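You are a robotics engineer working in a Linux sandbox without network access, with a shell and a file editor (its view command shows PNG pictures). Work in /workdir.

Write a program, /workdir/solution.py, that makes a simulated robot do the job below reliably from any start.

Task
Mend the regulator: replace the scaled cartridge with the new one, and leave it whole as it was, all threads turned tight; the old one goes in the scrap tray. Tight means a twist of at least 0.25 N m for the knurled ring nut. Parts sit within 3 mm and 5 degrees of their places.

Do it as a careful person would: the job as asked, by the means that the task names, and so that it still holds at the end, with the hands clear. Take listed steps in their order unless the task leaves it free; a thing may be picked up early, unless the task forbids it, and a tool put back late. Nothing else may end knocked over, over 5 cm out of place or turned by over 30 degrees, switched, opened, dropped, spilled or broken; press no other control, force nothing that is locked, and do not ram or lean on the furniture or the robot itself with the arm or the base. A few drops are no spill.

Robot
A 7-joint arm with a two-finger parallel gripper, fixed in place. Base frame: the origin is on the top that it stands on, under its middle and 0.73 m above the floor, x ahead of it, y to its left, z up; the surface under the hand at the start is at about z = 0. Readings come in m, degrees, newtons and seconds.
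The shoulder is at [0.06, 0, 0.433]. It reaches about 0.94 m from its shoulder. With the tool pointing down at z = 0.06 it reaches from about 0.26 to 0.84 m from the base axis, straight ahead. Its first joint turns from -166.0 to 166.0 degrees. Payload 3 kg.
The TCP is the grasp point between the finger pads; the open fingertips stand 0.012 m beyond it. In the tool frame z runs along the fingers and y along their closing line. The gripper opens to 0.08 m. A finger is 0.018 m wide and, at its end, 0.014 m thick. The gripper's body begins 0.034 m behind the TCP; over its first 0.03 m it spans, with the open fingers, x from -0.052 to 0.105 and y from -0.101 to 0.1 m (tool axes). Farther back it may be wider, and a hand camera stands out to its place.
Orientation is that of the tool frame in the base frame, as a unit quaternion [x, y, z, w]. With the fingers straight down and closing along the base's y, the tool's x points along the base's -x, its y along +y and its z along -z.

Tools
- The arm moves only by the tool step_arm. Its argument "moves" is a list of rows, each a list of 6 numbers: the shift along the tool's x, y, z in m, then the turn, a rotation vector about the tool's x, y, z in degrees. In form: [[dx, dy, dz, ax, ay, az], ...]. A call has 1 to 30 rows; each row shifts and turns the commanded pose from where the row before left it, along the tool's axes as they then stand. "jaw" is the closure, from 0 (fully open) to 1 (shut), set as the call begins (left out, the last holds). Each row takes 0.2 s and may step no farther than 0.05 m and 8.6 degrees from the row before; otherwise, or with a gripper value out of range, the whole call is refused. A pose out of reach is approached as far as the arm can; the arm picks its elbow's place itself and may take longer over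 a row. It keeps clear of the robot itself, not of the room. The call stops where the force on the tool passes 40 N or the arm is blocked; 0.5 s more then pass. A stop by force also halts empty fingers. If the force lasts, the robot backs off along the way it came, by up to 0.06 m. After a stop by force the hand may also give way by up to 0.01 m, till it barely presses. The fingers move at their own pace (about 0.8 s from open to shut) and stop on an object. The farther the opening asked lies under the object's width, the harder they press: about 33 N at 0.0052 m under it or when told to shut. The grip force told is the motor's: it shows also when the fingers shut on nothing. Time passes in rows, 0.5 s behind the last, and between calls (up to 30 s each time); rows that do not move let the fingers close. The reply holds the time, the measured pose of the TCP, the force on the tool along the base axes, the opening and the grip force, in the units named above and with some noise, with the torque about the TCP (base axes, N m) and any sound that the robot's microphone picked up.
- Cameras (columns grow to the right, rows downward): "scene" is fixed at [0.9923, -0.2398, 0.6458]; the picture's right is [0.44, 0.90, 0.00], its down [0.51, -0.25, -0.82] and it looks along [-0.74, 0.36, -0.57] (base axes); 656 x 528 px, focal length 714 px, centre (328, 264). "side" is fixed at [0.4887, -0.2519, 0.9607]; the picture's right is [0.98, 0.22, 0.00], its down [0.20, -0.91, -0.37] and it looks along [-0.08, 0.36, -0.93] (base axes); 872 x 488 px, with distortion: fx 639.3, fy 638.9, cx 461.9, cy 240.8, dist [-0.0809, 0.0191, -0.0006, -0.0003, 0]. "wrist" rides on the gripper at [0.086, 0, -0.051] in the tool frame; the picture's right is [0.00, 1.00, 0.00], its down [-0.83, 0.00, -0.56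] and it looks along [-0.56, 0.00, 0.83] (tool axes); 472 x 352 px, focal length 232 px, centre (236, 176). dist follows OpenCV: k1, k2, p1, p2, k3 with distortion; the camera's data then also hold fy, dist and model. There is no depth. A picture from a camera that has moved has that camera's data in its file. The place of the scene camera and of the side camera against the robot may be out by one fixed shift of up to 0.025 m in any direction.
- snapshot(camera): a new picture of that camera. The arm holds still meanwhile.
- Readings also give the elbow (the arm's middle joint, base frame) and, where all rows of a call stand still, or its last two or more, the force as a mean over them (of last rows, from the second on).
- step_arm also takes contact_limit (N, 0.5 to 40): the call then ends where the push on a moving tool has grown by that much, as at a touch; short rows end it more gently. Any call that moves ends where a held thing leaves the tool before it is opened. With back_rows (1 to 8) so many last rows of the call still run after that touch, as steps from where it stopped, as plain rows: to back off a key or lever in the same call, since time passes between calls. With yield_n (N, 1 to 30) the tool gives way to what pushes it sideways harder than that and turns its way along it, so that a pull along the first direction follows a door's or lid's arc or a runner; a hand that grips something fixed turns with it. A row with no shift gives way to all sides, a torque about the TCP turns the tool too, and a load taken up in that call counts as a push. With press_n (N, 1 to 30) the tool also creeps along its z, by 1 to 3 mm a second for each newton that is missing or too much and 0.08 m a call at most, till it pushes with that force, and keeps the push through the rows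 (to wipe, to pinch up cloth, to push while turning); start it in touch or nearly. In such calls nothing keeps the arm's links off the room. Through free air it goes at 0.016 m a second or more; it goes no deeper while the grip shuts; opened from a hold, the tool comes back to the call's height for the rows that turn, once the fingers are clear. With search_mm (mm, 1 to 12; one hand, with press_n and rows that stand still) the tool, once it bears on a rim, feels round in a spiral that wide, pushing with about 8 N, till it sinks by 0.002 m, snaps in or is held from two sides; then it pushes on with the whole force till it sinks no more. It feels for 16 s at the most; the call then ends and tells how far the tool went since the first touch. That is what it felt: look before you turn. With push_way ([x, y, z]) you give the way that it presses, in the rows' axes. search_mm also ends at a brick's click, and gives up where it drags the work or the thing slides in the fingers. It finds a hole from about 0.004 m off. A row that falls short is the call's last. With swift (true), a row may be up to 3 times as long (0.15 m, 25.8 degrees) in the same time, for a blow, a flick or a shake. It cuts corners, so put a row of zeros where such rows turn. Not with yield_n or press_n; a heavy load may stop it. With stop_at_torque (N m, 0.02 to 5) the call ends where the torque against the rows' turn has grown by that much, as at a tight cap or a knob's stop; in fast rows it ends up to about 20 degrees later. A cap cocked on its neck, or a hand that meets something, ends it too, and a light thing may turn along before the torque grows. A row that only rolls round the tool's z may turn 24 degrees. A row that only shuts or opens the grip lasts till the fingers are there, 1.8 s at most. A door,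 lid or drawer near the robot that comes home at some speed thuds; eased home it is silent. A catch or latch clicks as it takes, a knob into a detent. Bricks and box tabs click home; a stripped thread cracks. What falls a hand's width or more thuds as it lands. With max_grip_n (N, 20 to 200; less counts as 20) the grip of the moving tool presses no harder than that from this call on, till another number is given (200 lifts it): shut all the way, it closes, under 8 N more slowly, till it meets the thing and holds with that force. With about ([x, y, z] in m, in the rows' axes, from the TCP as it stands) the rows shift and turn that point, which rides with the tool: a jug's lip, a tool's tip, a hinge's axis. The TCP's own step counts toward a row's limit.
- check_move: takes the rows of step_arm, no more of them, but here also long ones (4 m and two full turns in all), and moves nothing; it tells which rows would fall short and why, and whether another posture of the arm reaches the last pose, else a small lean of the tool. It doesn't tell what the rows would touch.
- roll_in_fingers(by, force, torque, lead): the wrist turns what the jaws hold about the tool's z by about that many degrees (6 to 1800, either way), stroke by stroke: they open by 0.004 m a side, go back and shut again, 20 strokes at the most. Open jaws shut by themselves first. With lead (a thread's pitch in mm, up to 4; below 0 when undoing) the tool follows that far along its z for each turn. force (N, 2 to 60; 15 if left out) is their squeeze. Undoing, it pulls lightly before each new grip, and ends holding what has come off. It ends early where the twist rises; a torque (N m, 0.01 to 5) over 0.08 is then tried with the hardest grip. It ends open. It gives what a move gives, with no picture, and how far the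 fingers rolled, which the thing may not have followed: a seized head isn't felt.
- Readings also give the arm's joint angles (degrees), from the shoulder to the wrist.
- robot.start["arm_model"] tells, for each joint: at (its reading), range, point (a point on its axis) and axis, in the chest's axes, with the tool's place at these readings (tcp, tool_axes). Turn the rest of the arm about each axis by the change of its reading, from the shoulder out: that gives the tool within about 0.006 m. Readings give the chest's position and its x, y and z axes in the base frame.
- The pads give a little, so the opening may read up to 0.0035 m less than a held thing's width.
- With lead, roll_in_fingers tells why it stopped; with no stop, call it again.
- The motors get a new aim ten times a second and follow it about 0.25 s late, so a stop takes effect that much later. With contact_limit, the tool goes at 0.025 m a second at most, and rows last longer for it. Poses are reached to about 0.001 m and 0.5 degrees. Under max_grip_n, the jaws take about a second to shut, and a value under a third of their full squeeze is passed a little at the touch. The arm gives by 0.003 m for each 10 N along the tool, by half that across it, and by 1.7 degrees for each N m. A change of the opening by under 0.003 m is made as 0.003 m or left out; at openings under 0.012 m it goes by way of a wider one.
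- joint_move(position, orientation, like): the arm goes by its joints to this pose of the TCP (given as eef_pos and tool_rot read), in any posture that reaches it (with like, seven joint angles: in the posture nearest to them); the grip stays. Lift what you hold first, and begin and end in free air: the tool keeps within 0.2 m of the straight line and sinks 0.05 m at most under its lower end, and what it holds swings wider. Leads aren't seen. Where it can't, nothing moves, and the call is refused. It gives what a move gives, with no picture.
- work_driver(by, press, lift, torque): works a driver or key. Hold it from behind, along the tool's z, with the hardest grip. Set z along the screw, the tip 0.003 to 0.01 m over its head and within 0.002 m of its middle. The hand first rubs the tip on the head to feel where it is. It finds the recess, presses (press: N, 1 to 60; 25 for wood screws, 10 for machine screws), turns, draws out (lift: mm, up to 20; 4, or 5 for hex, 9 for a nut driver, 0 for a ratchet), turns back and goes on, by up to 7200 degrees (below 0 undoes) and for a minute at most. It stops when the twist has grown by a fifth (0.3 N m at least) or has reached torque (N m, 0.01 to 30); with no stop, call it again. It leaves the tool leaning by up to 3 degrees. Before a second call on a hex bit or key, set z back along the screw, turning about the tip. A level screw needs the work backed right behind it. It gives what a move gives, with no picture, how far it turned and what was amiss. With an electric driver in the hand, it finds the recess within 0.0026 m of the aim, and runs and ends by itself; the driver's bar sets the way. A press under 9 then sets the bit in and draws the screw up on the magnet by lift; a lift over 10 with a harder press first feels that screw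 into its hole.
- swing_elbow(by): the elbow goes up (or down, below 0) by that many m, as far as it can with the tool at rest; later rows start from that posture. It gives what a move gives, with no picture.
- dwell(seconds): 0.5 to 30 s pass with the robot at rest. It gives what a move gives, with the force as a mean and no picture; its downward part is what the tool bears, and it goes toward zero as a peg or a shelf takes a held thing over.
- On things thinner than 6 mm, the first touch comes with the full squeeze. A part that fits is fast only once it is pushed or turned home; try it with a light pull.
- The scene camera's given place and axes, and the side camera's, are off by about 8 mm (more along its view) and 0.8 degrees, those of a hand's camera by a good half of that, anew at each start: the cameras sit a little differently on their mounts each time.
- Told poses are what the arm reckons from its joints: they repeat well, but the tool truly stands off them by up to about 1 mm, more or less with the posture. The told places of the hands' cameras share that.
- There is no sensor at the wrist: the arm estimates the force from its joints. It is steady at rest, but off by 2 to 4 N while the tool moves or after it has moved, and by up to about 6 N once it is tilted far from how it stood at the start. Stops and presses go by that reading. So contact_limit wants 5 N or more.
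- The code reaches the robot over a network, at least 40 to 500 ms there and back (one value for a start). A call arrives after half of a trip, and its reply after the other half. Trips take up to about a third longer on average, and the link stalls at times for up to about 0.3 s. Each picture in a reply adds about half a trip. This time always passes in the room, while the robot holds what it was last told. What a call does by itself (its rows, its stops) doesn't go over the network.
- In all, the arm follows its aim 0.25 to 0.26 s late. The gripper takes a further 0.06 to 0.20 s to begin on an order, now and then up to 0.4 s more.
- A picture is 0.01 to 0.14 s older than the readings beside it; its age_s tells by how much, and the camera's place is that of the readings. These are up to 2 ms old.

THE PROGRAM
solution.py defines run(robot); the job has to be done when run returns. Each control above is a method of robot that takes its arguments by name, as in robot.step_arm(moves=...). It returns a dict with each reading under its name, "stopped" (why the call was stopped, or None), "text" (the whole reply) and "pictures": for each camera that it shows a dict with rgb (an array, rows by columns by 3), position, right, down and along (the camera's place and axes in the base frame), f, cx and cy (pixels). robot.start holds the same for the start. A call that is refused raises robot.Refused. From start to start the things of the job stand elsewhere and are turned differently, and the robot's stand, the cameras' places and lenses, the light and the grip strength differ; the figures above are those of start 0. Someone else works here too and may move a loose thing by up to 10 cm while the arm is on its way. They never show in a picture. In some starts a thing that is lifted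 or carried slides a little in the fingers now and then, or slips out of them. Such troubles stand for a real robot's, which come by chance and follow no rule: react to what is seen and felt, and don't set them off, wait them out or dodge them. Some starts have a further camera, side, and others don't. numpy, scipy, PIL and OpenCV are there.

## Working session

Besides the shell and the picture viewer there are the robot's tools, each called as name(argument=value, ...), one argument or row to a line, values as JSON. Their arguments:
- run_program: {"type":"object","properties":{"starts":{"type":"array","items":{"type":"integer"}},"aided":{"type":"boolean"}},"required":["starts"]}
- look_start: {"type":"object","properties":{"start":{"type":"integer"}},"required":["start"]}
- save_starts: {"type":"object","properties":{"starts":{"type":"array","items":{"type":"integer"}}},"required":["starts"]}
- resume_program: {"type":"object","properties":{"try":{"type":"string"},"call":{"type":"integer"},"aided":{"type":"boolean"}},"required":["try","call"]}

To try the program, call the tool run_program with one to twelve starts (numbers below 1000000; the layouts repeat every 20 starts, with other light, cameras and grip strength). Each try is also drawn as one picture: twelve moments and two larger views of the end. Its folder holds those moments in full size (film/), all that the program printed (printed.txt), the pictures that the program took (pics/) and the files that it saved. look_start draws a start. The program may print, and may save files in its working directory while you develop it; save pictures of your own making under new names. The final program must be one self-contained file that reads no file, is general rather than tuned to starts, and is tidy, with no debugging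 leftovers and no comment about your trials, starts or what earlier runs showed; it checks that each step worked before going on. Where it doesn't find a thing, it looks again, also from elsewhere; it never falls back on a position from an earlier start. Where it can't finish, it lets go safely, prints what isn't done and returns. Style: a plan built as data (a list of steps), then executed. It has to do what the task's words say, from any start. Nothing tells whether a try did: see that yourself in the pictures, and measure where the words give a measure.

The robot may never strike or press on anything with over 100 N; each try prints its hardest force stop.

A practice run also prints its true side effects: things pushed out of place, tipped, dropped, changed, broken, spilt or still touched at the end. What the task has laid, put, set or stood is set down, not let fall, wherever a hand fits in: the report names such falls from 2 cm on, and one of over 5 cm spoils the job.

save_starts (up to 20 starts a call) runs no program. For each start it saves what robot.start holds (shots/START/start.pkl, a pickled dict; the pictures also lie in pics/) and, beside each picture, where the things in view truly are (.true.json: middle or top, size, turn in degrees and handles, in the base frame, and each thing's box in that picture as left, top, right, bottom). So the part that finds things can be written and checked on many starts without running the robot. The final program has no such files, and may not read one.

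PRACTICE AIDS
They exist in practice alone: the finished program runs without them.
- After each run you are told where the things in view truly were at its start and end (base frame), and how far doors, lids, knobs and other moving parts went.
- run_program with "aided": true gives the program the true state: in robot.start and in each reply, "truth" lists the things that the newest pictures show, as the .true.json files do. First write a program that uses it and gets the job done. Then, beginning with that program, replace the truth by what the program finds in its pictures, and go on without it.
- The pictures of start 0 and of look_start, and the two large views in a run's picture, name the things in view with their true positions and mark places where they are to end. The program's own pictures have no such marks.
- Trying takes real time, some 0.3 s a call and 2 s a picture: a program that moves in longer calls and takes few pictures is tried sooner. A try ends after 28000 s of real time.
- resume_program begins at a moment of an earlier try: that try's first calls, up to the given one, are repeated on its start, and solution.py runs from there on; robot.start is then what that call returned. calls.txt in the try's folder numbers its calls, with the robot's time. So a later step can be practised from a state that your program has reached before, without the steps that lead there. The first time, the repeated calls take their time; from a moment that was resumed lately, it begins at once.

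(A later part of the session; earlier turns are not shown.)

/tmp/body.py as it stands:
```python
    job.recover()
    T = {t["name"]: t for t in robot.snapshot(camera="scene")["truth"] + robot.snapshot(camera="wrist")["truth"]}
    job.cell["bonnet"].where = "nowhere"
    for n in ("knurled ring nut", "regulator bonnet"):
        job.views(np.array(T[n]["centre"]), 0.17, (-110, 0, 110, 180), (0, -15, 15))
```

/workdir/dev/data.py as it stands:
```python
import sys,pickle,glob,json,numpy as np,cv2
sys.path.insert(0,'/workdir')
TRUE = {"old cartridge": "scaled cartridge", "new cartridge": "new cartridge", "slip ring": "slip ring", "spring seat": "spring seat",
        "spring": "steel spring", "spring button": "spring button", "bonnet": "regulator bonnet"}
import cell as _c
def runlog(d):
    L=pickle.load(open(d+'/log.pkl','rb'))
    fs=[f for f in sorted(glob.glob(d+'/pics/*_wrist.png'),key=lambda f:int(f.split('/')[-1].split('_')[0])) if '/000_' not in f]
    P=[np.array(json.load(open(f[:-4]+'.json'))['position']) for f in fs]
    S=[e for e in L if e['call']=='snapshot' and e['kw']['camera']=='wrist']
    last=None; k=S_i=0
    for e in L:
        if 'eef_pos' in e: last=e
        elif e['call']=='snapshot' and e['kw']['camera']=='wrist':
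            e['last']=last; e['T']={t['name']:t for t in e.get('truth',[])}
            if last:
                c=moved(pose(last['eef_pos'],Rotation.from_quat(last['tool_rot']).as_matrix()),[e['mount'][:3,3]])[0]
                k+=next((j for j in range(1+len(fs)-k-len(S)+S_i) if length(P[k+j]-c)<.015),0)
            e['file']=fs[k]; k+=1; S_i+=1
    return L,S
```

```bash
cd /workdir && cat src/60_hand* src/62_carry*
```

```text
# ---------------------------------------------------------------- getting about and looking

HEADINGS = np.arange(-180, 180, 15.0)


class Scout:
    """Moves the hand through free air and finds things."""

    def __init__(self, robot):
        self.arm = Arm(robot)
        self.cell = Cell(self.arm.kinematics)
        self.eyes = Eyes(robot, self.arm, self.cell)
        self.trusted = []  # things that have been searched for within the present step
        self.shunned = []  # tool poses that have led to a setback within the present step

    def route(self, goal, opening):
        return self.cell.route(self.arm.aim, self.arm.joints, goal, max(opening, self.arm.opening))

    def travel(self, goal, opening=0.0):
        """Takes the hand to a pose, and then sets the fingers to an opening if one is given."""
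        way, stop = self.route(goal, opening), "there is no clear way"
        if way:
            up, down, joints = way
            stop = (up[2, 3] > self.arm.aim[2, 3] + MM and self.arm.move(up) or self.arm.cross(down, joints)
                    or down[2, 3] > goal[2, 3] + MM and self.arm.move(goal))
        if stop:
            self.shunned.append(goal)
            raise Setback(f"the hand did not get through: {stop}")
        if opening and abs(opening - self.arm.opening) > 0.003:
            self.arm.set_jaws(opening)

    def rise(self):
        """Goes straight up till the hand, with its load, is clear of everything."""
        heights = np.arange(0.02, 0.26, 0.01)
        room = self.cell.room(raised(self.arm.aim, heights), self.arm.opening)
        self.arm.feel(raised(self.arm.aim, heights[np.argmax(np.minimum(room, ROOMY))]), 2 * TOUCH)

    def failures(self, tools):
        """For each tool pose, how many of the shunned ones are like it."""
        apart = np.abs(tools[:, None] - np.reshape(self.shunned, (-1, 4, 4)))
        return ((length(apart[..., :3, 3]) < 0.07) & (apart[..., :3, :3].max((2, 3)) < 0.1)).sum(1)

    def merit(self, tools, room):
        """Roomy poses are best, then those that are easy on the wrist and near at hand."""
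        joints = self.cell.kinematics.solve(tools)[0]
        effort = np.abs(joints[:, 6] - self.arm.joints[6]) + 2 * np.abs(joints[:, 4])
        return np.minimum(room, ROOMY) - effort * 0.02 * MM

    def view(self, point, distance, headings=HEADINGS, leans=(0, 15, 30)):
        """A list of one picture of a point, from at least so far off and past what stands round it; or of none."""
        opening, ranks = 0.0 if self.arm.load else FULL_OPENING, np.tile(np.arange(len(leans)), len(headings))
        for far in distance + np.arange(0, 0.21, 0.04):
            tools = pointing(*grid(headings, leans).T)
            cameras = tools @ self.eyes.mount
            tools = pose(point - far * cameras[:, :3, 2] - cameras[:, :3, 3]) @ tools
            sight = point - np.arange(0.03, 0.15, 0.01)[:, None] * cameras[:, None, :3, 2]
            hidden = self.cell.distance(sight, self.cell.besides()).min(1) < 2 * MM
            room = self.cell.room(tools, FULL_OPENING) * (self.failures(tools) == 0)
            merit = np.where(room > 2 * CLEAR, self.merit(tools, room) - 0.02 * hidden - 0.004 * ranks, -np.inf)
            if np.isfinite(merit.max()) and self.route(tools[merit.argmax()], opening):
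                self.travel(tools[merit.argmax()], opening)
                return [self.look()]
        return []

    def views(self, point, distance, sides, leans=(0, 15, 30)):
        """Pictures of a point from some sides, given in degrees from that of the arm."""
        return [picture for side in sides
                for picture in self.view(point, distance, bearing(point) + side + np.arange(-30, 31, 15), leans)]

    def close_ups(self, thing):
        return self.views(thing.middle, 0.16, (-110, 0, 110), (0, -15, 15))

    def look(self):
        """A picture from where the hand is, and a check that the loose things in it have not been moved."""
        picture = self.eyes.picture()
        self.eyes.review(picture, self.trusted)
        return picture

    def find_regulator(self):
        """Looks down from well above, turning the camera this way and that, till the regulator shows."""
        lookout = turned("z", bearing(self.arm.tool[:3, 3])) @ pose((0.4, 0, 0.45))
        whole, pictures = replace(self.cell["regulator"], shape=WHOLE), [self.eyes.picture()]
        for heading in (0, 50, -50, 100, -100, 180):
            self.travel(lookout @ pointing(heading, 15 * (abs(heading) < 90)), FULL_OPENING)
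            pictures.append(self.eyes.picture())
            if self.eyes.search(whole, pictures[-2:]):
                self.cell["regulator"].pose = whole.pose
                self.cell.anchor()
                return True
        raise Missing("the regulator is nowhere to be seen")

    def survey(self):
        """Learns how the camera sits on the hand, and finds all that stands round the regulator."""
        middle, leaflet = raised(self.cell["regulator"].pose, 0.05)[:3, 3], self.cell["leaflet"]
        pictures = self.views(middle, 0.42, (0,))
        try:
            self.find(leaflet, pictures)
        except Missing:
            leaflet.where = "nowhere"
        pictures += self.views(middle, 0.22, (90, 180, -90), (0, 15)) + self.views(middle, 0.24, (-45, 45), (45, 60))
        self.eyes.calibrate(pictures)
        if leaflet.known:
            self.eyes.search(leaflet, pictures, leaflet.middle)
        for thing in self.cell.lost():
            self.find(thing, pictures)
        return True

    def find(self, thing, pictures=()):
        """Looks for a lost thing: in the pictures at hand, round where it was, all over the bench, in the regulator."""
        lookouts = moved(self.cell["regulator"].pose, [(0, 0, 0), (0.2, 0.1, 0), (-0.2, 0.1, 0), (-0.2, -0.15, 0),
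                                                       (0.2, -0.15, 0), (0, 0.25, 0)])
        self.trusted.append(thing)
        for point in [None] * bool(pictures) + [thing.middle] * bool(thing.place.any()) + list(lookouts):
            if point is not None:
                pictures = self.views(point, 0.3, (-60, 60))
            if not self.eyes.search(thing, pictures):
                continue
            if thing.name in PARTS:
                if not self.eyes.search(thing, self.close_ups(thing), thing.middle):
                    continue
                if thing.name == "bonnet" and thing.shape is SHAPES["bare bonnet"]:
                    self.cell.exchange(["bonnet"], HALVES)
                    return
                self.classify(thing)
            thing.known = True
            return
        if thing.name in PARTS and thing.name not in HALVES:
            thing.pose, thing.where = self.cell.seat(thing.name), "regulator"
            thing.shape = shape_at(thing.name, "regulator")
            thing.known = sum(self.eyes.locate(thing, picture, 0) for picture in self.close_ups(thing)) >= 2
        if not thing.known:
            raise Missing(f"the {thing.name} is nowhere to be seen")

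    def classify(self, thing):
        """Says where a part that has just been found is, and squares its pose if it stands properly."""
        if thing.part.reversible and tilt(thing.pose) > 90:
            thing.pose = thing.pose @ pose(2 * thing.core) @ turned("x", 180)
        upright, height, tray = tilt(thing.pose) < 5, thing.place[2] - self.cell.level, self.cell["tray"]
        inside = tray.known and (np.abs(moved(inverse(tray.pose), [thing.middle])[0]) < (0.062, 0.052, 0.05)).all()
        if upright and thing.name not in HALVES and length(thing.place - self.cell.seat(thing.name)[:3, 3]) < 0.0025:
            thing.where, height = "regulator", thing.part.seat
        elif inside:
            thing.where = "tray" if thing.where == "tray" else "astray"
        elif upright and abs(height) < 0.0025:
            thing.where, height = "bench", 0
        else:
            thing.where = "astray"
        if thing.where in ("regulator", "bench"):
            thing.pose = pose((*thing.middle[:2], self.cell.level + height)) @ turned("z", bearing(thing.pose[:3, 0]))
            thing.shape = shape_at(thing.name, thing.where)


# ---------------------------------------------------------------- carrying parts

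LEANS = (0, 8, 15, 22, 30, 40, -10, -18, 50, 62)
OFFSETS = (0, 0.005, -0.005)
TURNS = np.array([0, 30, -30, 60, -60, 90, -90, 135, -135, 180])
WIDE, NARROW = 0.018, 0.009  # how much farther the fingers open than a part is wide
SQUEEZES = ((WIDE, CLEAR), (WIDE, CLEAR / 2), (NARROW, CLEAR / 2), (NARROW, GRAZING))  # with the room that will do


def span(thing, holds):
    """How wide a part is between the fingers."""
    return np.where(across(holds), thing.part.width, 2 * np.abs(moved(holds, thing.points)[..., 1]).max(-1))


def righting(thing, holds, leans):
    """For holds taken at some leans: the leans at which to let go so that the part ends nearer to upright,
    and the tilt that is left after that."""
    part = thing.part
    upright = np.degrees(np.arctan2(holds[:, 0, 2], -holds[:, 2, 2]))
    if part.reversible:
        middle = (min(LEANS) + max(LEANS)) / 2
        upright = middle + wrapped(2 * (upright - middle)) / 2
    best = np.clip(upright, min(LEANS), max(LEANS))
    left, now = np.abs(upright - best), np.abs(wrapped(upright - leans))
    useful = across(holds) & ((left <= part.righting) | (now > 120) & (left < 105))
    return np.where(useful, best, leans), np.where(useful, left, 180)


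class Carrier(Scout):
    """Takes parts and sets them down."""

    def __init__(self, robot):
        super().__init__(robot)
        self.blocked = []  # spots on the bench that are not to be used again

    def rate(self, tools, thing, openings, headroom):
        """The room round tool poses and on the way down to them. One that has failed counts as tight, then as shut."""
        room = np.take((np.inf, CLEAR / 2, 0), self.failures(tools), mode="clip")
        for height in np.linspace(0, 1, 6) ** 1.5 * headroom:
            some = room > 0
            if some.any():
                here = self.cell.room(raised(tools[some], height), np.minimum(openings[some], FULL_OPENING), [thing])
                room[some] = np.minimum(room[some], here)
        return room

    def grips(self, thing):
        """Tool poses with the fingers round a part, and a rank for each. A stray part may be taken off-centre."""
        part, axis, stray = thing.part, thing.pose[:3, 2], thing.where == "astray"
        headings, offsets = (HEADINGS + bearing(axis), OFFSETS) if stray else (HEADINGS, [0])
        headings, ranks, offsets = grid(headings, range(len(LEANS)), offsets).T
        leans = np.take(LEANS, ranks.astype(int))
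        tools = pointing(headings, leans)
        points = np.where(across(inverse(tools) @ thing.pose)[:, None], thing.place + part.grip * axis, thing.middle)
        points += offsets[:, None] * turned("z", headings)[:, :3, 0]
        sink = part.sink if tilt(thing.pose) < 30 else np.minimum(0.006, points[:, 2] - self.cell.level - 2 * MM)
        return pose(points + np.outer(tip_depth(leans) - sink, UP)) @ tools, ranks + len(LEANS) * (offsets != 0)

    def spots(self, thing, where):
        """Points to set a part's foot on, the handiest first."""
        regulator = self.cell["regulator"]
        if where == "regulator":
            below = self.cell.stack()[-1] if thing.name in ("spring seat", "spring", "spring button") else regulator
            return [np.r_[(below.place + regulator.place)[:2] / 2, self.cell.seat(thing.name)[2, 3]]]
        if where == "bare bonnet":
            return [self.cell[where].place + 0.015 * UP]  # any lower and the palm would meet the bonnet
        if where == "tray":
            spots = moved(self.cell["tray"].pose, [(0, 0, 0.004), (0.015, 0, 0.004), (-0.015, 0, 0.004)])
        else:
            spots = moved(regulator.pose, grid(np.arange(-0.26, 0.27, 0.02), np.arange(-0.22, 0.21, 0.02), [0.0]))
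            free = self.cell.distance(spots + 0.02 * UP, self.cell.besides(thing))
            usable = (free > 0.07) & (length(spots) > 0.4) & (length(spots) < 0.72)
            cost = length(spots - regulator.place) - 5 * np.minimum(free, 0.12) * (thing.where == "astray")
            spots = spots[usable][np.argsort(cost[usable])]
            spots = [spot for spot in spots if all(length(spot - other) > 0.06 for other in self.blocked)]
            spots = spots[:12] + spots[12:100:8]
        return spots

    def releases(self, thing, where, hold, heading, lean):
        """Tool poses, one for each of TURNS, that set a part down at the origin, and what each costs in room.

        A part goes back turned as it was. One that stays lying is easiest to right with its head away from the arm."""
        tool, regulator = pointing(heading, lean), self.cell["regulator"]
        resting = replace(thing, pose=tool @ hold, shape=shape_at(thing.name, where))
        foot = resting.place if tilt(resting.pose) < 1 else np.r_[resting.middle[:2], resting.bottom]
        tool, turn, costs = pose(-foot) @ tool, 0, np.abs(TURNS) * 0.02 * MM
        if where == "regulator":
            turn, costs = bearing(regulator.pose[:3, 0]) - bearing(resting.pose[:3, 0]), costs + ROOMY * (TURNS != 0)
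        elif where == "bench":
            lowest = [(moved(tool, balls[:, :3])[:, 2] - balls[:, 3]).min() - margin
                      for balls, margin in ((hand_balls(), CLEAR + MM), (finger_balls(0), MM))]
            tool = raised(tool, max(-min(lowest), 0))
            if 45 < tilt(resting.pose) < 135:
                turn, costs = bearing(regulator.place) - bearing(resting.pose[:3, 2]), 10 * costs
        return turned("z", turn + TURNS) @ tool, costs

    def choose_release(self, thing, where, holds, headings, leans, merits):
        """Which of some holds to use and the pose in which to set the part down, or None."""
        releases = [self.releases(thing, where, *release) for release in zip(holds, headings, leans)]
        (tools, costs), fallback = map(np.concatenate, zip(*releases)), None
        for spot in self.spots(thing, where):
            placed = pose(spot) @ tools
            headroom = self.cell.headroom(replace(thing, pose=placed[0] @ holds[0]), self.cell.besides(thing))
            room = self.rate(placed, thing, np.repeat(span(thing, holds) + WIDE, len(TURNS)), headroom)
            merit = np.minimum(self.merit(placed, room), np.repeat(merits, len(TURNS))) - costs
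            best = np.argmax(np.where(room >= CLEAR, merit, -np.inf))
            choice = best // len(TURNS), placed[best] @ holds[best // len(TURNS)]
            if room[best] >= (CLEAR if thing.where == "astray" else 2 * CLEAR):
                return choice
            if room[best] >= CLEAR:
                fallback = fallback or choice
        return fallback

    def choose_grip(self, thing, where):
        """The tool pose and the opening in which to take a part, and the part's pose in which to set it down.

        A grip that sets the part upright is best. The last resort is one askew, which only gets it out of a corner."""
        grips, ranks = self.grips(thing)
        holds = np.array([centred(hold, thing.part.grip) for hold in inverse(grips) @ thing.pose])
        (headings, leans), square = stance(grips), across(holds)
        leans, left = (leans, 180 * ~square) if where == "tray" else righting(thing, holds, leans)
        ranks = ranks + len(LEANS) * (np.round(left / 5) + np.round(10 * (1 - np.abs(holds[:, 1, 2]))) * ~square)
        headroom, spans = self.cell.headroom(thing, self.cell.besides(thing)), span(thing, holds)
        shut = (self.cell.room(grips, np.minimum(spans, FULL_OPENING), [thing]) > 0) & (not self.cell.overhung(thing))
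        rooms = {margin: self.rate(grips, thing, spans + margin, headroom) * shut for margin in (WIDE, NARROW)}
        for kind, (margin, least) in product((left < 180, square & (left == 180), ~square), SQUEEZES):
            possible = kind & (rooms[margin] >= least) & (spans + NARROW <= FULL_OPENING)
            for rank in np.unique(ranks[possible]):
                some = np.flatnonzero(possible & (ranks == rank))
                found = self.choose_release(thing, where, holds[some], headings[some], leans[some],
                                            self.merit(grips[some], rooms[margin][some]))
                if found:
                    return grips[some[found[0]]], spans[some[found[0]]] + margin, found[1]
        raise Cramped(f"there is no room to take the {thing.name} to the {where}")

    def take(self, thing, where):
        """Lifts a part. Gives the pose in which it is to be set down."""
        (grip, opening, target), believed = self.choose_grip(thing, where), thing.place
        self.travel(self.cell.hover(grip), opening)
        picture = self.look()
        if thing.where == "regulator":
            self.eyes.align(picture)
            self.eyes.locate(thing, picture, 0)
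        elif thing.where == "bench":
            thing.known = self.eyes.locate(thing, picture)
        if self.cell.lost():
            raise Setback("something has been moved")
        self.grasp(thing, pose(thing.place - believed) @ grip)
        self.lift(thing)
        return target

    def grasp(self, thing, grip):
        self.arm.move(raised(grip, 0.045))
        met = self.arm.feel(grip, slack=0.004)
        blocked = self.arm.tool[2, 3] - grip[2, 3] >= 0.004
        if met and not blocked:
            self.arm.move(raised(self.arm.aim, MM))
        width, square = thing.part.width, across(inverse(grip) @ thing.pose)
        least, most = (width - 0.003, width + 0.003) if square else (0.005, np.inf)
        if blocked or not least <= self.arm.set_jaws(0) <= most:
            self.shunned.append(grip)
            thing.known = False
            raise Setback(f"the fingers did not get round the {thing.name}")

    def lift(self, thing):
        grip, origin = self.arm.aim, replace(thing)
        headroom = self.cell.headroom(replace(thing, shape=SHAPES[thing.name]), self.cell.besides(thing))
        self.eyes.note_hold(thing)
        self.arm.load = self.arm.opening
        if self.arm.feel(raised(grip, headroom), 1.5 * TOUCH):
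            self.arm.feel(grip)
            self.arm.load = None
            thing.pose, thing.where, thing.shape = origin.pose, origin.where, origin.shape
            thing.known = thing.where == "regulator"
            raise Stuck(f"the {thing.name} does not come away")
        slide = self.eyes.check_hold(thing, self.eyes.picture())
        if slide:
            self.arm.feel(raised(self.arm.aim, slide), 1.5 * TOUCH)

    def drag(self, thing):
        """Draws a part that the fingers cannot get round into the open, with the shut fingertips on its top."""
        others, radius = self.cell.besides(thing), thing.corners[-1, 0]
        free = self.cell.distance(thing.middle + np.multiply.outer(np.arange(0, 0.05, 0.01), CIRCLE), others)
        top = np.r_[thing.middle[:2], moved(thing.pose, thing.points)[:, 2].max() + tip_depth(0)]
        for offset in np.arange(0, 0.8 * radius + 0.009, 0.003) if free[0, 0] < radius + 0.03 else ():
            tools = np.concatenate([pose(top + offset * side) @ pointing(HEADINGS) for side in CIRCLE])
            room = self.rate(tools, thing, np.zeros(len(tools)), self.cell.headroom(thing, others))
            if room.max() >= CLEAR:
                tool = tools[np.argmax(np.where(room >= CLEAR, self.merit(tools, room), -np.inf))]
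                break
        else:
            raise Cramped(f"the hand cannot get at the {thing.name}")
        self.travel(self.cell.hover(tool))
        self.arm.set_jaws(0)
        self.arm.feel(raised(tool, -0.008), slack=0.01)
        thing.known, thing.where = False, "astray"
        self.shunned.append(tool)
        self.arm.move(pose(0.04 * CIRCLE[free.sum(0).argmax()]) @ self.arm.aim, 0.003, press_n=6)
        self.arm.aim = self.arm.tool

    def retarget(self, thing, where):
        """A fresh pose in which to set down a part that is already in the hand, or None."""
        holds, (heading, lean) = thing.pose[None], stance(self.arm.aim)
        leans, left = ([lean], [0]) if where == "tray" else righting(thing, holds, lean)
        if where not in ("bench", "tray") and left[0] > 1:
            return None
        found = self.choose_release(thing, where, holds, [heading], leans, [ROOMY])
        return found and found[1]

    def put(self, thing, where, target):
        """Sets a held part down and checks that it stays there."""
        headroom = self.cell.headroom(replace(thing, pose=target), self.cell.besides())
        self.travel(raised(target @ inverse(thing.pose), headroom))
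        picture = self.look()
        self.eyes.check_hold(thing, picture)
        if where != "bench":
            support = self.cell[where]
            believed = support.place
            if where == "regulator":
                self.eyes.align(picture)
            elif not self.eyes.locate(support, picture) and support not in self.trusted:
                support.known = False
            target = pose(support.place - believed) @ target
        if self.cell.lost():
            raise Setback("something has been moved")
        self.lower(thing, where, target)
        standing = tilt(target) < 1 and (where != "bench" or target[2, 3] < self.cell.level + 0.003)
        thing.pose, thing.where, thing.shape = target, where, shape_at(thing.name, where)
        if tilt(target) > 45:
            self.blocked.append(thing.middle)
        self.arm.set_jaws(self.arm.opening + WIDE + 0.01 * (not standing))
        self.arm.move(self.cell.hover(self.arm.aim), 0.015)
        picture = self.look()
        if where == "regulator":
            self.eyes.align(picture)
        thing.known = standing and self.eyes.locate(thing, picture, 0 if where == "regulator" else 0.008)
        if thing.known:
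            self.classify(thing)

    def lower(self, thing, where, target):
        """Brings a held part down till it bears on its place; if it catches on a rim, feels for the way in."""
        def short():
            return (self.arm.tool @ thing.pose - target)[2, 3]

        tool = target @ inverse(thing.pose)
        self.arm.move(raised(tool, self.arm.aim[2, 3] - tool[2, 3]))
        self.arm.feel(raised(tool, -0.005), slack=0.007)
        if short() > 0.002:
            self.eyes.check_hold(thing, self.eyes.picture())
        if short() > 0.002 and where == "regulator":
            self.arm.follow([self.arm.aim] * 2, press_n=9, search_mm=2, push_way=(-self.arm.tool[2, :3]).tolist())
            self.arm.aim = self.arm.tool
            self.arm.move(raised(tool, self.arm.tool[2, 3] - tool[2, 3] + 0.0003), MM)
        if where == "regulator" and abs(short()) > 0.0025 or short() > 0.008:
            self.blocked.append(target[:3, 3])
            self.shunned.append(tool)
            raise Setback(f"the {thing.name} does not go down to its place")
```

```bash
cd /workdir && cat src/64_job* src/70_plan*; cat dev/drop.py dev/mkres.py dev/build.sh; cat /tmp/b.py
```

```text
# ---------------------------------------------------------------- the job

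TRIES = 12
NUT_GRIP_HEIGHT, NUT_GRIP_LEAN, NUT_GRIP_SHORT = 0.089, 60, 0.0045
NUT_WIDTH, NUT_RELEASE, PITCH, THREAD = 0.0545, 0.072, 0.002, 3 * 360
TIGHT, TOO_TIGHT = 0.4, 0.8  # N m; the first is well over the 0.25 that is asked
NUT_SQUEEZE = 33             # newtons; with this the fingers slip before the thread suffers


class Job(Carrier):
    """The steps that the plan is made of. Each tells whether it is done, and is called again if it is not."""

    def __init__(self, robot):
        super().__init__(robot)
        self.home = self.arm.tool
        self.setbacks = 0       # within the present step
        self.stack_seen = True  # whether the parts in the regulator have been seen since the last setback
        self.nut_turned = 0.0   # degrees from tight
        self.heading = 0.0      # of the hand round the nut

    def do(self, action, *arguments):
        """Works at a step till it is done, finding lost things and recovering from setbacks."""
        self.trusted, self.shunned, self.setbacks = [], [], 0
        for _ in range(3 * TRIES):
            try:
                if action not in ("find_regulator", "survey") and self.cell.lost():
                    self.rise()
                    self.find(self.cell.lost()[0])
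                elif getattr(self, action)(*arguments):
                    return
            except Setback:
                self.setbacks += 1
                if self.setbacks == TRIES:
                    raise
                self.recover()
        raise Trouble("the parts do not stay where they are put")

    def recover(self):
        """Takes the hand up into free air. A part that has slipped out of it counts as lost."""
        self.stack_seen = False
        with suppress(Setback):
            if not self.arm.load:
                self.arm.set_jaws(min(self.arm.opening + 0.02, FULL_OPENING))
            self.rise()
        for thing in self.cell.at("hand") if not self.arm.load else ():
            thing.pose, thing.where, thing.known = self.arm.tool @ thing.pose, "astray", False
            thing.pose[2, 3] = self.cell.level

    def give_up(self):
        """Sets down what the hand holds and takes the hand clear."""
        with suppress(Trouble):
            for thing in self.cell.at("hand") if self.arm.load else ():
                self.carry(thing, "bench")
        if self.arm.load:
            self.arm.feel(raised(self.arm.aim, -self.arm.aim[2, 3]))
            self.arm.load = None
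        self.recover()

    def withdraw(self):
        self.travel(self.home, FULL_OPENING)
        return True

    # ---- the parts

    def move(self, name, where):
        """One carry toward having a part at a place."""
        carry, held = self.next_carry(self.cell[name], where), self.cell.at("hand")
        if held and held[0].name == "old cartridge":
            self.carry(held[0], "tray")
        elif held:
            # Once in three it is tried again at once; else it is set down, to be taken in a fresh grip.
            self.carry(*(carry if carry and carry[0] is held[0] and self.setbacks % 3 == 1 else (held[0], "bench")))
        elif where == "regulator" and not self.stack_seen and not self.cell.at("astray"):
            self.check_stack()
        elif carry:
            self.carry(*carry)
        else:
            return True
        return False

    def next_carry(self, thing, where):
        """Which part has to go where next, so that a thing gets to a place; None if it is there."""
        stack, astray = self.cell.stack()[1:], self.cell.at("astray")
        if astray:
            top = max(astray, key=lambda other: other.middle[2])
            return top, "tray" if top.name == "old cartridge" else "bench"
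        if self.cell["bonnet"].where == "nowhere":
            return self.cell["ring nut"], "bare bonnet"
        if where != "regulator":
            return None if thing.where == where else (stack[-1], "bench") if thing in stack[:-1] else (thing, where)
        wanted = [self.cell[name] for name in STACK[:STACK.index(thing.name) + 1]]
        if stack != wanted[:len(stack)]:
            return stack[-1], "bench"
        return None if stack == wanted else (wanted[len(stack)], "regulator")

    def carry(self, thing, where):
        try:
            target = self.retarget(thing, where) if thing.where == "hand" else self.take(thing, where)
        except Stuck:
            if thing.name != "bonnet" or thing.where != "regulator":
                raise
            self.recover()
            self.nut_turned -= 270
            self.unscrew(ease=True)
            return
        except Cramped:
            self.make_room(thing)
            return
        if target is not None:
            self.put(thing, where, target)
            if where == "bare bonnet":
                self.cell.exchange(HALVES, ["bonnet"])
        elif where != "bench":
            self.carry(thing, "bench")
        else:
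            raise Trouble(f"there is no room to set the {thing.name} down")

    def make_room(self, thing):
        """Moves the nearest part that stands on the bench farther from a thing, or else the thing into the open."""
        neighbours = [other for other in self.cell.at("bench") if other.name in PARTS and other is not thing
                      and length(other.place - thing.place) < 0.15]
        if neighbours and not self.cell.overhung(thing):
            self.blocked += list(thing.place + 0.1 * CIRCLE)
            other = min(neighbours, key=lambda other: length(other.place - thing.place))
            self.put(other, "bench", self.take(other, "bench"))
        elif thing.where == "regulator":
            raise Cramped(f"there is no room to take the {thing.name} out")
        else:
            self.drag(thing)

    def check_stack(self):
        """Makes sure of the topmost part in the regulator, and so of those under it."""
        for top in self.cell.stack()[1:][-1:]:
            for picture in self.view(top.middle, 0.16, leans=(0, -15, 15)):
                self.eyes.align(picture)
                top.known = self.eyes.locate(top, picture, 0) or top in self.trusted
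        self.stack_seen = not self.cell.lost()

    def confirm(self, name, where):
        """Looks whether a part is still at its place, and brings it back if it is not."""
        thing = self.cell[name]
        if thing.where != where or thing in self.trusted:
            return self.move(name, where)
        thing.known = any(self.eyes.locate(thing, picture) for picture in self.view(thing.middle, 0.18))
        return thing.known

    # ---- the ring nut

    def nut_grip(self, heading, turn=0.0):
        """The tool's pose at the nut, from the side, after the nut has turned by so much more."""
        height = NUT_GRIP_HEIGHT + np.clip(self.nut_turned + turn, 0, THREAD) / 360 * PITCH
        side = turned("z", heading) @ pose((NUT_GRIP_SHORT, 0, 0)) @ pointing(0, NUT_GRIP_LEAN)
        return raised(pose(self.cell["regulator"].place), height) @ side

    def nut_window(self):
        """The two headings between which the hand can swing round the nut."""
        headings = np.arange(0, 360, 5.0)
        grips = self.nut_grip(headings)
        room = np.min([self.cell.room(grips @ pose((0, 0, -back)), FULL_OPENING, self.cell.stack())
                       for back in (0, 0.05)], 0) * (self.failures(grips) == 0)
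        joints = self.cell.kinematics.solve(grips)[0]
        room[np.abs(joints - np.roll(joints, 1, 0)).max(1) > 15] = 0
        for needed, steps in ((2 * CLEAR, 24), (2 * CLEAR, 18), (CLEAR, 18), (CLEAR, 12), (CLEAR, 6)):
            windows = (np.arange(len(headings))[:, None] + np.arange(steps + 1)) % len(headings)
            twist = np.where(room[windows].min(1) >= needed, np.abs(joints[windows, 4]).max(1), np.inf)
            if np.isfinite(twist.min()):
                return headings[twist.argmin()], headings[twist.argmin()] + 5 * steps
        raise Trouble("there is no room to swing the hand round the ring nut")

    def reach_nut(self, heading):
        self.heading, grip = heading, self.nut_grip(heading)
        self.travel(grip @ pose((0, 0, -0.05)), FULL_OPENING)
        self.look()
        if self.cell.lost():
            raise Setback("something has been moved")
        if self.arm.feel(grip, 10):
            self.shunned.append(grip)
            raise Setback("something is in the way at the ring nut")

    def leave_nut(self):
        self.arm.set_jaws(FULL_OPENING)
        self.arm.move(self.arm.aim @ pose((0, 0, -0.05)), 0.02)

    def swing(self, end, step=7.5, **options):
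        """Swings the hand round the nut, which goes along if it is gripped. Tells whether the twist stopped it."""
        start, gripped = self.heading, self.arm.opening < NUT_WIDTH + 0.005
        headings = np.linspace(start, end, int(abs(end - start) / step) + 2)[1:]
        stop = self.arm.follow(list(self.nut_grip(headings, (headings - start) * gripped)), **options)
        self.heading = end + wrapped(stance(self.arm.tool)[0] - end) if stop else end
        self.nut_turned += (self.heading - start) * gripped
        if stop and "torque" not in stop:
            self.shunned.append(self.arm.tool)
            raise Setback(f"the hand did not get round the ring nut: {stop}")
        return bool(stop)

    def regrip(self, heading, **options):
        """Lets go of the nut and grips it afresh at a heading."""
        if self.arm.opening < NUT_RELEASE - 0.005:
            self.arm.set_jaws(NUT_RELEASE)
        if heading != self.heading:
            self.swing(heading)
        if abs(self.arm.set_jaws(0, **options) - NUT_WIDTH) > 0.003:
            raise Setback("the fingers did not close on the ring nut")

    def unscrew(self, ease=False):
        """Turns the ring nut off its thread. Lifting the bonnet will show whether it is free.

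        A nut that is caught on the end of its thread is eased by turning it in a little first."""
        first, last = self.nut_window()
        self.reach_nut(last if ease else first)
        if ease:
            self.regrip(last)
            self.swing(max(first, last - 60), 6, stop_at_torque=TOO_TIGHT)
        while self.nut_turned < THREAD + 45:
            self.regrip(first)
            self.swing(last)
        self.nut_turned = THREAD
        self.cell["bonnet"].shape = shape_at("bonnet", "regulator")
        self.leave_nut()
        return True

    def twist(self):
        """Turns the gripped nut a little farther on and lets go. Gives the greatest twist that it withstood.

        The arm's own friction falsifies the readings, so they are taken against that of the open hand."""
        moments = []
        for _ in range(3):
            self.swing(self.heading - 7, 2.5)
            moments.append(self.arm.reply["moment"][2])
        self.arm.set_jaws(NUT_RELEASE)
        return max(moments) - self.arm.reply["moment"][2]

    def tighten(self):
        """Turns the ring nut home, and on till it withstands a firm twist in two grips in a row."""
        if not self.move("bonnet", "regulator"):
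            return False
        first, last = self.nut_window()
        self.reach_nut(last)
        firm, resists = 0, False
        while firm < 2:
            if self.nut_turned < -THREAD:
                raise Trouble("the ring nut does not get tight")
            self.regrip(last, max_grip_n=NUT_SQUEEZE)
            if firm or resists or self.nut_turned < 40:
                firm, resists = (firm + 1) * (self.twist() > TIGHT), False
            else:
                resists = self.swing(max(first, last - self.nut_turned + 20), 6, stop_at_torque=TOO_TIGHT)
        self.leave_nut()
        if self.nut_turned > 120:
            self.unscrew()
            self.carry(self.cell["bonnet"], "bench")
            raise Setback("the ring nut jams before it is home")
        self.cell["bonnet"].shape = SHAPES["bonnet"]
        return True


# ---------------------------------------------------------------- the plan

PLAN = [
    ("find_regulator",),
    ("survey",),
    ("unscrew",),
    ("move", "bonnet", "bench"),
    ("move", "spring button", "bench"),
    ("move", "spring", "bench"),
    ("move", "spring seat", "bench"),
    ("move", "slip ring", "bench"),
    ("move", "old cartridge", "tray"),
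    ("move", "new cartridge", "regulator"),
    ("move", "slip ring", "regulator"),
    ("move", "spring seat", "regulator"),
    ("move", "spring", "regulator"),
    ("move", "spring button", "regulator"),
    ("move", "bonnet", "regulator"),
    ("tighten",),
    ("confirm", "old cartridge", "tray"),
    ("withdraw",),
]


def run(robot):
    job = Job(robot)
    for number, step in enumerate(PLAN):
        try:
            job.do(*step)
        except Exception as trouble:  # whatever it is, the hand has to let go safely
            print(f"Stopped: {trouble}.")
            print("Not done:", "; ".join(" ".join(step) for step in PLAN[number:]))
            with suppress(Exception):
                job.give_up()
            return
    print("Done: the new cartridge is fitted, the ring nut is tight and the old cartridge is in the scrap tray.")


# deliberate drops, to exercise the recovery
_rs = [None]
_dropped = set()
DROP = dict(p=0.3, names=None)


def _drop(self, thing, how):
    _dropped.add((_STEP[0]))
    print("  ", _n(), "DROP", thing.name, how)
    self.arm.set_jaws(self.arm.opening + 0.008)
    self.arm.follow([self.arm.aim] * 4)
    raise Setback("dropped")


_put = Carrier.put


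def _put_drop(self, thing, where, target):
    if _rs[0] is None:
        _rs[0] = np.random.RandomState(int(abs(self.cell["regulator"].place[0]) * 1e6) % 100000)
    rs = _rs[0]
    if _STEP[0] not in _dropped and rs.rand() < DROP["p"] and (not DROP["names"] or thing.name in DROP["names"]):
        reg = self.cell["regulator"].place
        near = length(self.arm.tool[:2, 3] - reg[:2]) < 0.02
        other = (target @ inverse(thing.pose))[:3, 3]
        s = rs.choice([0.03, 0.1, 0.25, 0.5]) if near else rs.choice([0.0, 0.5, 0.75, 0.9, 0.97])
        goal = self.arm.aim.copy()
        goal[:2, 3] += s * (other[:2] - goal[:2, 3])
        if s and not near:
            goal[2, 3] += self.cell.headroom(replace(thing, pose=target), self.cell.besides()) + target[2, 3] - (self.arm.aim @ thing.pose)[2, 3]
        if self.route(goal, 0):
            self.travel(goal)
        _drop(self, thing, s)
    return _put(self, thing, where, target)


Carrier.put = _put_drop
"""mkres.py RUN N [body.py]: writes dev/res.py, which restores the believed state of RUN at the snapshot at/after call N"""
import sys,base64
exec(open('/workdir/dev/ov.py').read())
d='/workdir/runs/'+sys.argv[1]; n=int(sys.argv[2])
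L,S=runlog(d); e=[x for x in S if x['n']>=n][0]
st=pickle.load(open('/workdir/shots/%d/start.pkl'%(int(d.split('start')[1])%20),'rb'))
w=json.load(open(d+'/pics/000_wrist.json')) if glob.glob(d+'/pics/000_wrist.json') else st['pictures']['wrist']
start={k:v for k,v in st.items() if k not in('pictures','truth')}; start['pictures']={'wrist':{k:np.array(w[k]).tolist() for k in('position','right','down','along')}}
state=dict(start=start,things={k:(T.tolist(),a,bool(b)) for k,(T,a,b) in e['things'].items()},mount=e['mount'].tolist(),step=e['step'])
body=open(sys.argv[3]).read() if len(sys.argv)>3 else '''
    job.recover()
    for step in PLAN[PLAN.index(tuple(S["step"])):][:STEPS]:
        try:
            job.do(*step)
        except (Trouble, robot.Refused) as trouble:
            print("Stopped", step, trouble)
            return
    print("Done")
'''
open('/workdir/dev/res.py','w').write(f'''

STEPS = 1


def _run(robot):
    import json
    S = json.loads({json.dumps(state,default=lambda o:np.array(o).tolist())!r})
    now, robot.start = robot.start, S["start"]
    job = Job(robot)
    _STEP[0] = tuple(S["step"])
    for k, (T, where, known) in S["things"].items():
        t = job.cell[k]
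        t.pose, t.where, t.known, t.shape = np.array(T), where, known, shape_at(k, where)
    job.eyes.mount, job.nut_turned = np.array(S["mount"]), THREAD
    job.arm.note(now if "eef_pos" in now else robot.step_arm(moves=[STILL]))
    job.arm.aim = job.arm.tool
{body}''')
#!/bin/bash
# build.sh [extra dev files...]
cd /workdir; cat src/*.py "$@" > solution.py; python3 -m py_compile solution.py
exec(open('/workdir/dev/ov.py').read())
out=pickle.load(open('/workdir/v/steel.pkl','rb'))
def gain(F):
    o=colour_odds(F[None])[0]; return np.maximum(o[:,STEEL]-np.maximum(o[:,VAGUE]-.5,o[:,BENCH]),-3).mean()
for ly in (0,1):
  for lo,hi in ((0,.2),(.2,.4)):
    s=[o for o in out if o[2]==ly and lo<o[3]<=hi]; g=[gain(o[4]) for o in s]; F=np.vstack([o[4] for o in s])
    print(ly,lo,len(s),'gain',np.percentile(g,[0,5,25,50]).round(2),'F',np.percentile(F,[10,50,90],axis=0).round(2).T.tolist())
F=np.vstack([o[4] for o in out if gain(o[4])<1]); print(len(F),F.mean(0),F.std(0)); 
X=F-F.mean(0); a=np.linalg.lstsq(X[:,:1],X[:,1],rcond=None)[0]; b=np.linalg.lstsq(X[:,:2],X[:,2],rcond=None)[0]; print(a,(X[:,1]-X[:,:1]@a).std(),b,(X[:,2]-X[:,:2]@b).std())
```

```bash
cd /workdir && export OMP_NUM_THREADS=1 && python3 /tmp/b.py; cat dev/ov.py; cat dev/bench_search.py; cat dev/bench_locate.py; ls runs | tail -30
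```

```text
0 0 74 gain [-0.3   0.64  1.32  1.84] F [[-1.51, -0.84, -0.15], [-0.07, 0.06, 0.28], [-0.33, 0.02, 0.16], [-1.41, -0.57, -0.03]]
0 0.2 82 gain [0.04 1.4  2.02 2.2 ] F [[-1.23, -0.6, -0.04], [-0.07, -0.01, 0.18], [-0.2, 0.06, 0.16], [-1.23, -0.59, -0.13]]
1 0 13 gain [0.14 0.41 1.03 1.26] F [[-1.56, -0.91, -0.35], [-0.06, 0.1, 0.26], [-0.42, -0.11, 0.17], [-1.14, -0.34, 0.12]]
1 0.2 6 gain [1.23 1.26 1.46 1.88] F [[-1.29, -0.81, -0.27], [-0.09, 0.04, 0.22], [-0.38, 0.0, 0.2], [-0.84, -0.33, -0.07]]
2876 [-0.88157576  0.15392044 -0.21515569 -0.92565495] [0.50532454 0.13047437 0.26224387 0.816958  ]
[-0.18309997] 0.09199281 [-0.01909081 -1.393848  ] 0.19517568
# overlay helper
import sys; sys.path.insert(0,'/workdir')
import glob,json
for f in sorted(glob.glob('/workdir/src/*.py')): exec(compile(open(f).read(),f,'exec'))
import cell
E0=np.load('/workdir/v/e0.npy')
def camT(p,e=E0):
    return pose(p['position'],Rotation.from_matrix(np.array([p['right'],p['down'],p['along']]).T).as_matrix())@nudge(e)
def overlay(f,bodies,crop,sc=4,e=E0,gain=1.5):
    p=cell.load(f); C=camT(p,e); x0,y0,x1,y1=crop
    uv=grid(np.arange(y0*sc,y1*sc),np.arange(x0*sc,x1*sc))[:,::-1]; uv=(uv+.5)/sc
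    d=np.c_[(uv-[p['cx'],p['cy']])/p['f'],np.ones(len(uv))]@C[:3,:3].T
    best=np.full(len(d),np.inf); lab=np.zeros(len(d),int); k=0
    for sh,T in bodies:
        I=inverse(T); o=moved(I,C[None,:3,3])[0]; dd=d@I[:3,:3].T
        for s in sh:
            k+=1; t=s.hit(o,dd); m=t<best; best[m]=t[m]; lab[m]=k
    lab=lab.reshape((y1-y0)*sc,-1)
    im=cv2.resize(np.clip(p['rgb'][y0:y1,x0:x1,::-1]*gain,0,255).astype(np.uint8),None,fx=sc,fy=sc,interpolation=cv2.INTER_CUBIC)
    ed=np.zeros(lab.shape,bool); ed[1:]|=lab[1:]!=lab[:-1]; ed[:,1:]|=lab[:,1:]!=lab[:,:-1]
    yy,xx=np.mgrid[:lab.shape[0],:lab.shape[1]]; ed&=((yy//3+xx//3)%2==0)
    im[ed]=(255,255,0); return im
def tile(ims,cols,out='/workdir/v/a.jpg'):
    H=max(i.shape[0] for i in ims);W=max(i.shape[1] for i in ims)
    ims=[cv2.copyMakeBorder(i,0,H-i.shape[0],0,W-i.shape[1],0) for i in ims]
    while len(ims)%cols: ims.append(np.zeros_like(ims[0]))
    cv2.imwrite(out,np.vstack([np.hstack(ims[i:i+cols]) for i in range(0,len(ims),cols)]),[1,90])
exec(open('/workdir/dev/data.py').read())
np.set_printoptions(suppress=True,linewidth=200)
WRIST_CAMERA = pose((0.086, 0, -0.051), np.array([[0, 1, 0], [-0.826, 0, -0.564], [-0.564, 0, 0.826]]).T); WRIST_CAMERA[:3,:3]=Rotation.from_matrix(WRIST_CAMERA[:3,:3]).as_matrix()
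def mkpic(data,l,mount=WRIST_CAMERA):
    return Picture(data,pose(l['eef_pos'],(camera_pose(data)@inverse(WRIST_CAMERA))[:3,:3]),l['opening'],mount)
def pic(e,mount=WRIST_CAMERA): return mkpic(cell.load(e['file']),e['last'],mount)
def leaf_pose(t): return pose(np.array(t['centre'])*(1,1,0))@turned('z',t['yaw'])@pose((.101,-.0775,0))
def show(p,thing,others,reach=2,size=420,gain=None):
    px,nr,_,a,b=p.outline(thing,others); _,_,off=p.edges(thing,others,reach)
    c=p.project(moved(thing.pose,thing.corners)); 
    if len(px): c=px
    lo=np.maximum(c.min(0)-8,0).astype(int); hi=np.minimum(c.max(0)+8,p.size).astype(int)
    if (hi-lo).min()<4: return np.zeros((10,10,3),np.uint8)
    im=p.rgb[lo[1]:hi[1],lo[0]:hi[0],::-1]; sc=size/max(hi-lo); im=im*(gain or 230/np.percentile(im,98))
    im=cv2.resize(np.clip(im,0,255).astype(np.uint8),None,fx=sc,fy=sc,interpolation=cv2.INTER_CUBIC)
    for q,n,o in zip(px,nr,off):
        P=lambda x:tuple(np.round(((x-lo+.5)*sc-.5)*16).astype(int))
        if np.isfinite(o): cv2.line(im,P(q),P(q+n*o),(255,0,255),1,8,4)
        cv2.circle(im,P(q),10,(255,255,0) if np.isfinite(o) else (0,0,255),-1,8,4)
    return im
def world(e,G):
    """things of a logged snapshot, from truth where seen"""
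    W={}; G0=e['things']['regulator'][0]; dG=pose((G-G0)[:3,3]*(1,1,0)); l=e['last']; tool=pose(l['eef_pos'],Rotation.from_quat(l['tool_rot']).as_matrix())
    for n,(T,where) in e['things'].items():
        T=tool@T if where=='hand' else T; t=e['T'].get(TRUE.get(n)); 
        if t and t['tilt']<3: T=dG@pose(np.array(t['centre'])-(0,0,PARTS[n].height/2))@turned('z',t['yaw']) if where=='hand' else dG@pose((*t['centre'][:2],T[2,3]))@turned('z',t['yaw'])
        elif t: continue
        elif n!='stand': T=dG@T
        if n=='leaflet' and 'truth' in e and 'OLD' in e: T=T@pose((.101,-.0775,0))
        W[n]=Thing(n,T,where,STAND if n=='stand' else None)
        if n=='bonnet' and 'knurled ring nut' in e['T']: W[n].shape=bonnet_shape(round((e['T']['knurled ring nut']['foot_top_z'][0]-T[2,3])*1e3))
    W['regulator'].pose=G
    return W
def observations(name,pat='02[12]*',near=.2,skip=1):
    M=pickle.load(open('/workdir/v/mounts.pkl','rb')); obs=[]
    for d in M:
        L,S=runlog(d)
        for e in S:
            if e['step'][0]=='survey' and name in PARTS and name!='new cartridge': continue
            W=world(e,M[d][1])
            if name not in W or (name in TRUE and TRUE[name] not in e['T']): continue
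            c=np.array(json.load(open(e['file'][:-4]+'.json'))['position'])
            if length(c-W[name].place)<near: obs.append((e,M[d][0],W))
    return obs[::skip]
def eyes_for(W,mount):
    c=Cell.__new__(Cell); c.things=W; ey=Eyes.__new__(Eyes); ey.cell=c; ey.mount=mount; return ey
def world2(e):
    """things as the program believed them at a logged snapshot"""
    W={}
    for n,(T,where,known) in e['things'].items():
        W[n]=Thing(n,T.copy(),where,shape_at(n,where) if n in PARTS else None,known)
    return W
def eyes_at(e):
    W=world2(e); ey=eyes_for(W,e['mount']); p=pic(e,e['mount'])
    p.hand+=[replace(t,pose=p.tool@t.pose) for t in W.values() if t.where=='hand']
    return ey,W,p
class _Robot:
    Refused=Exception
def job_at(d,n=None):
    """a Job in the believed state at the end of a run, or at the first snapshot after call n"""
    L,S=runlog(d); e=S[-1] if n is None else [x for x in S if x['n']>=n][0]
    r=_Robot(); r.start=pickle.load(open('/workdir/shots/%d/start.pkl'%(int(d.split('start')[1])%20),'rb'))
    j=Job(r); j.arm.note(e['last']); j.arm.aim=j.arm.tool; j.cell.things=world2(e); j.eyes.mount=e['mount']
    return j,L,S,e
exec(open('/workdir/dev/ov.py').read())
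import re,time
def off(thing,t):
    top=max(s.high for s in SHAPES[thing.name] if thing.name!='bonnet' or s.colour==RED)+.0008; a,b=tilt(thing.pose),t['tilt']
    if PARTS[thing.name].reversible: a,b=min(a,180-a),min(b,180-b)
    return round(1e3*float(length(moved(thing.pose,[top/2*UP])[0]-t['centre'])),1),round(abs(a-b))
_l=likeness; LOG=[]
def likeness(ev,g,share,*a):
    gain,seen,whole=match(ev,g)[:,0]; r=_l(ev,g,share,*a); LOG.append((round(float(r)*1e3,1),round(float(share.mean()),2),len(share),round(float(gain/max(seen,1e-9)),2),round(float(tilt(g.pose))),(g.place*1e3).round().tolist())); return r
only=[int(x) for x in sys.argv[2:]]
for d in sorted(glob.glob('/workdir/runs/'+sys.argv[1])):
    try: L,S=runlog(d); txt=open(d+'/log.txt').read()
    except Exception: continue
    for n,k,name in re.findall(r'(\d+) search ([3]) \w+ ([a-z ]+) \[',txt):
        if name not in PARTS or only and int(n) not in only: continue
        es=[e for e in S if e['n']<=int(n)][-int(k):]
        ey,W,p=eyes_at(es[-1]); ps=[eyes_at(e)[2] for e in es]; t=W[name]; LOG.clear(); t0=time.time()
        ok=ey.search(t,ps,t.middle); T=es[-1]['T'].get(TRUE.get(name,'regulator bonnet' if 'bonnet' in name else 'knurled ring nut'))
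        o=off(t,T) if T else None
        if name=='bonnet': print(d[-11:],n,'nut',round(nut_height(t.shape)*1e3) if t.shape is not SHAPES['bare bonnet'] else 'bare',o,round(time.time()-t0),flush=True)
        elif only or not ok or not o or o[0]>2.5 or o[1]>5: print(d[-11:],n,name,ok,o,'true tilt',T and T['tilt'],round(time.time()-t0))
        else: print('.',end='',flush=True)
        if only and 0: print(*sorted(LOG,reverse=True)[:12],sep='\n')
exec(open('/workdir/dev/ov.py').read())
import re,collections
rs=np.random.RandomState(0); R=collections.defaultdict(list)
_fit=fit; LAST={}
def fit(*a,**k):
    r=_fit(*a,**k); LAST['s']=r.mean(); return r
for d in sorted(glob.glob('/workdir/runs/'+sys.argv[1])):
    try: L,S=runlog(d); txt=open(d+'/log.txt').read()
    except Exception: continue
    S={e['n']:e for e in S}
    for n,name in re.findall(r'(\d+) locate \w+ ([a-z ]+) \[',txt):
        if name not in PARTS: continue
        ey,W,p=eyes_at(S[int(n)]); t=W[name]
        if t.where not in('bench','regulator') or t.where=='regulator' and len(sys.argv)>3: continue
        P=t.place.copy()
        if t.where=='bench': t.pose=pose(np.r_[rs.uniform(-1,1,2)*float(sys.argv[2])*MM,0])@t.pose; ok=ey.locate(t,p)
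        else: ey.align(p); P=t.place.copy(); ok=ey.locate(t,p,0)
        T=S[int(n)]['T'].get(TRUE[name]); P=np.r_[T['centre'][:2],t.place[2]] if T else P; err=length(t.place-P)*1e3; R[name,t.where].append((err,LAST['s']))
        if not ok or err>2.6: print(d[-11:],n,name,t.where,ok,round(err,1),round(LAST['s'],2))
for k,v in sorted(R.items()):
    v=np.array(v); print(k,len(v),'err',np.percentile(v[:,0],[50,90]).round(2),'share',np.percentile(v[:,1],[0,10,50]).round(2))
048_start124
049_start124
050_start124
051_start124
052_start200
052_start201
052_start202
052_start203
052_start204
052_start205
052_start206
052_start207
052_start208
052_start209
053_start210
053_start211
053_start212
053_start213
053_start214
053_start215
054_start211
055_start213
056_start210
057_start210
058_start216
058_start217
058_start218
058_start219
058_start220
058_start221
```

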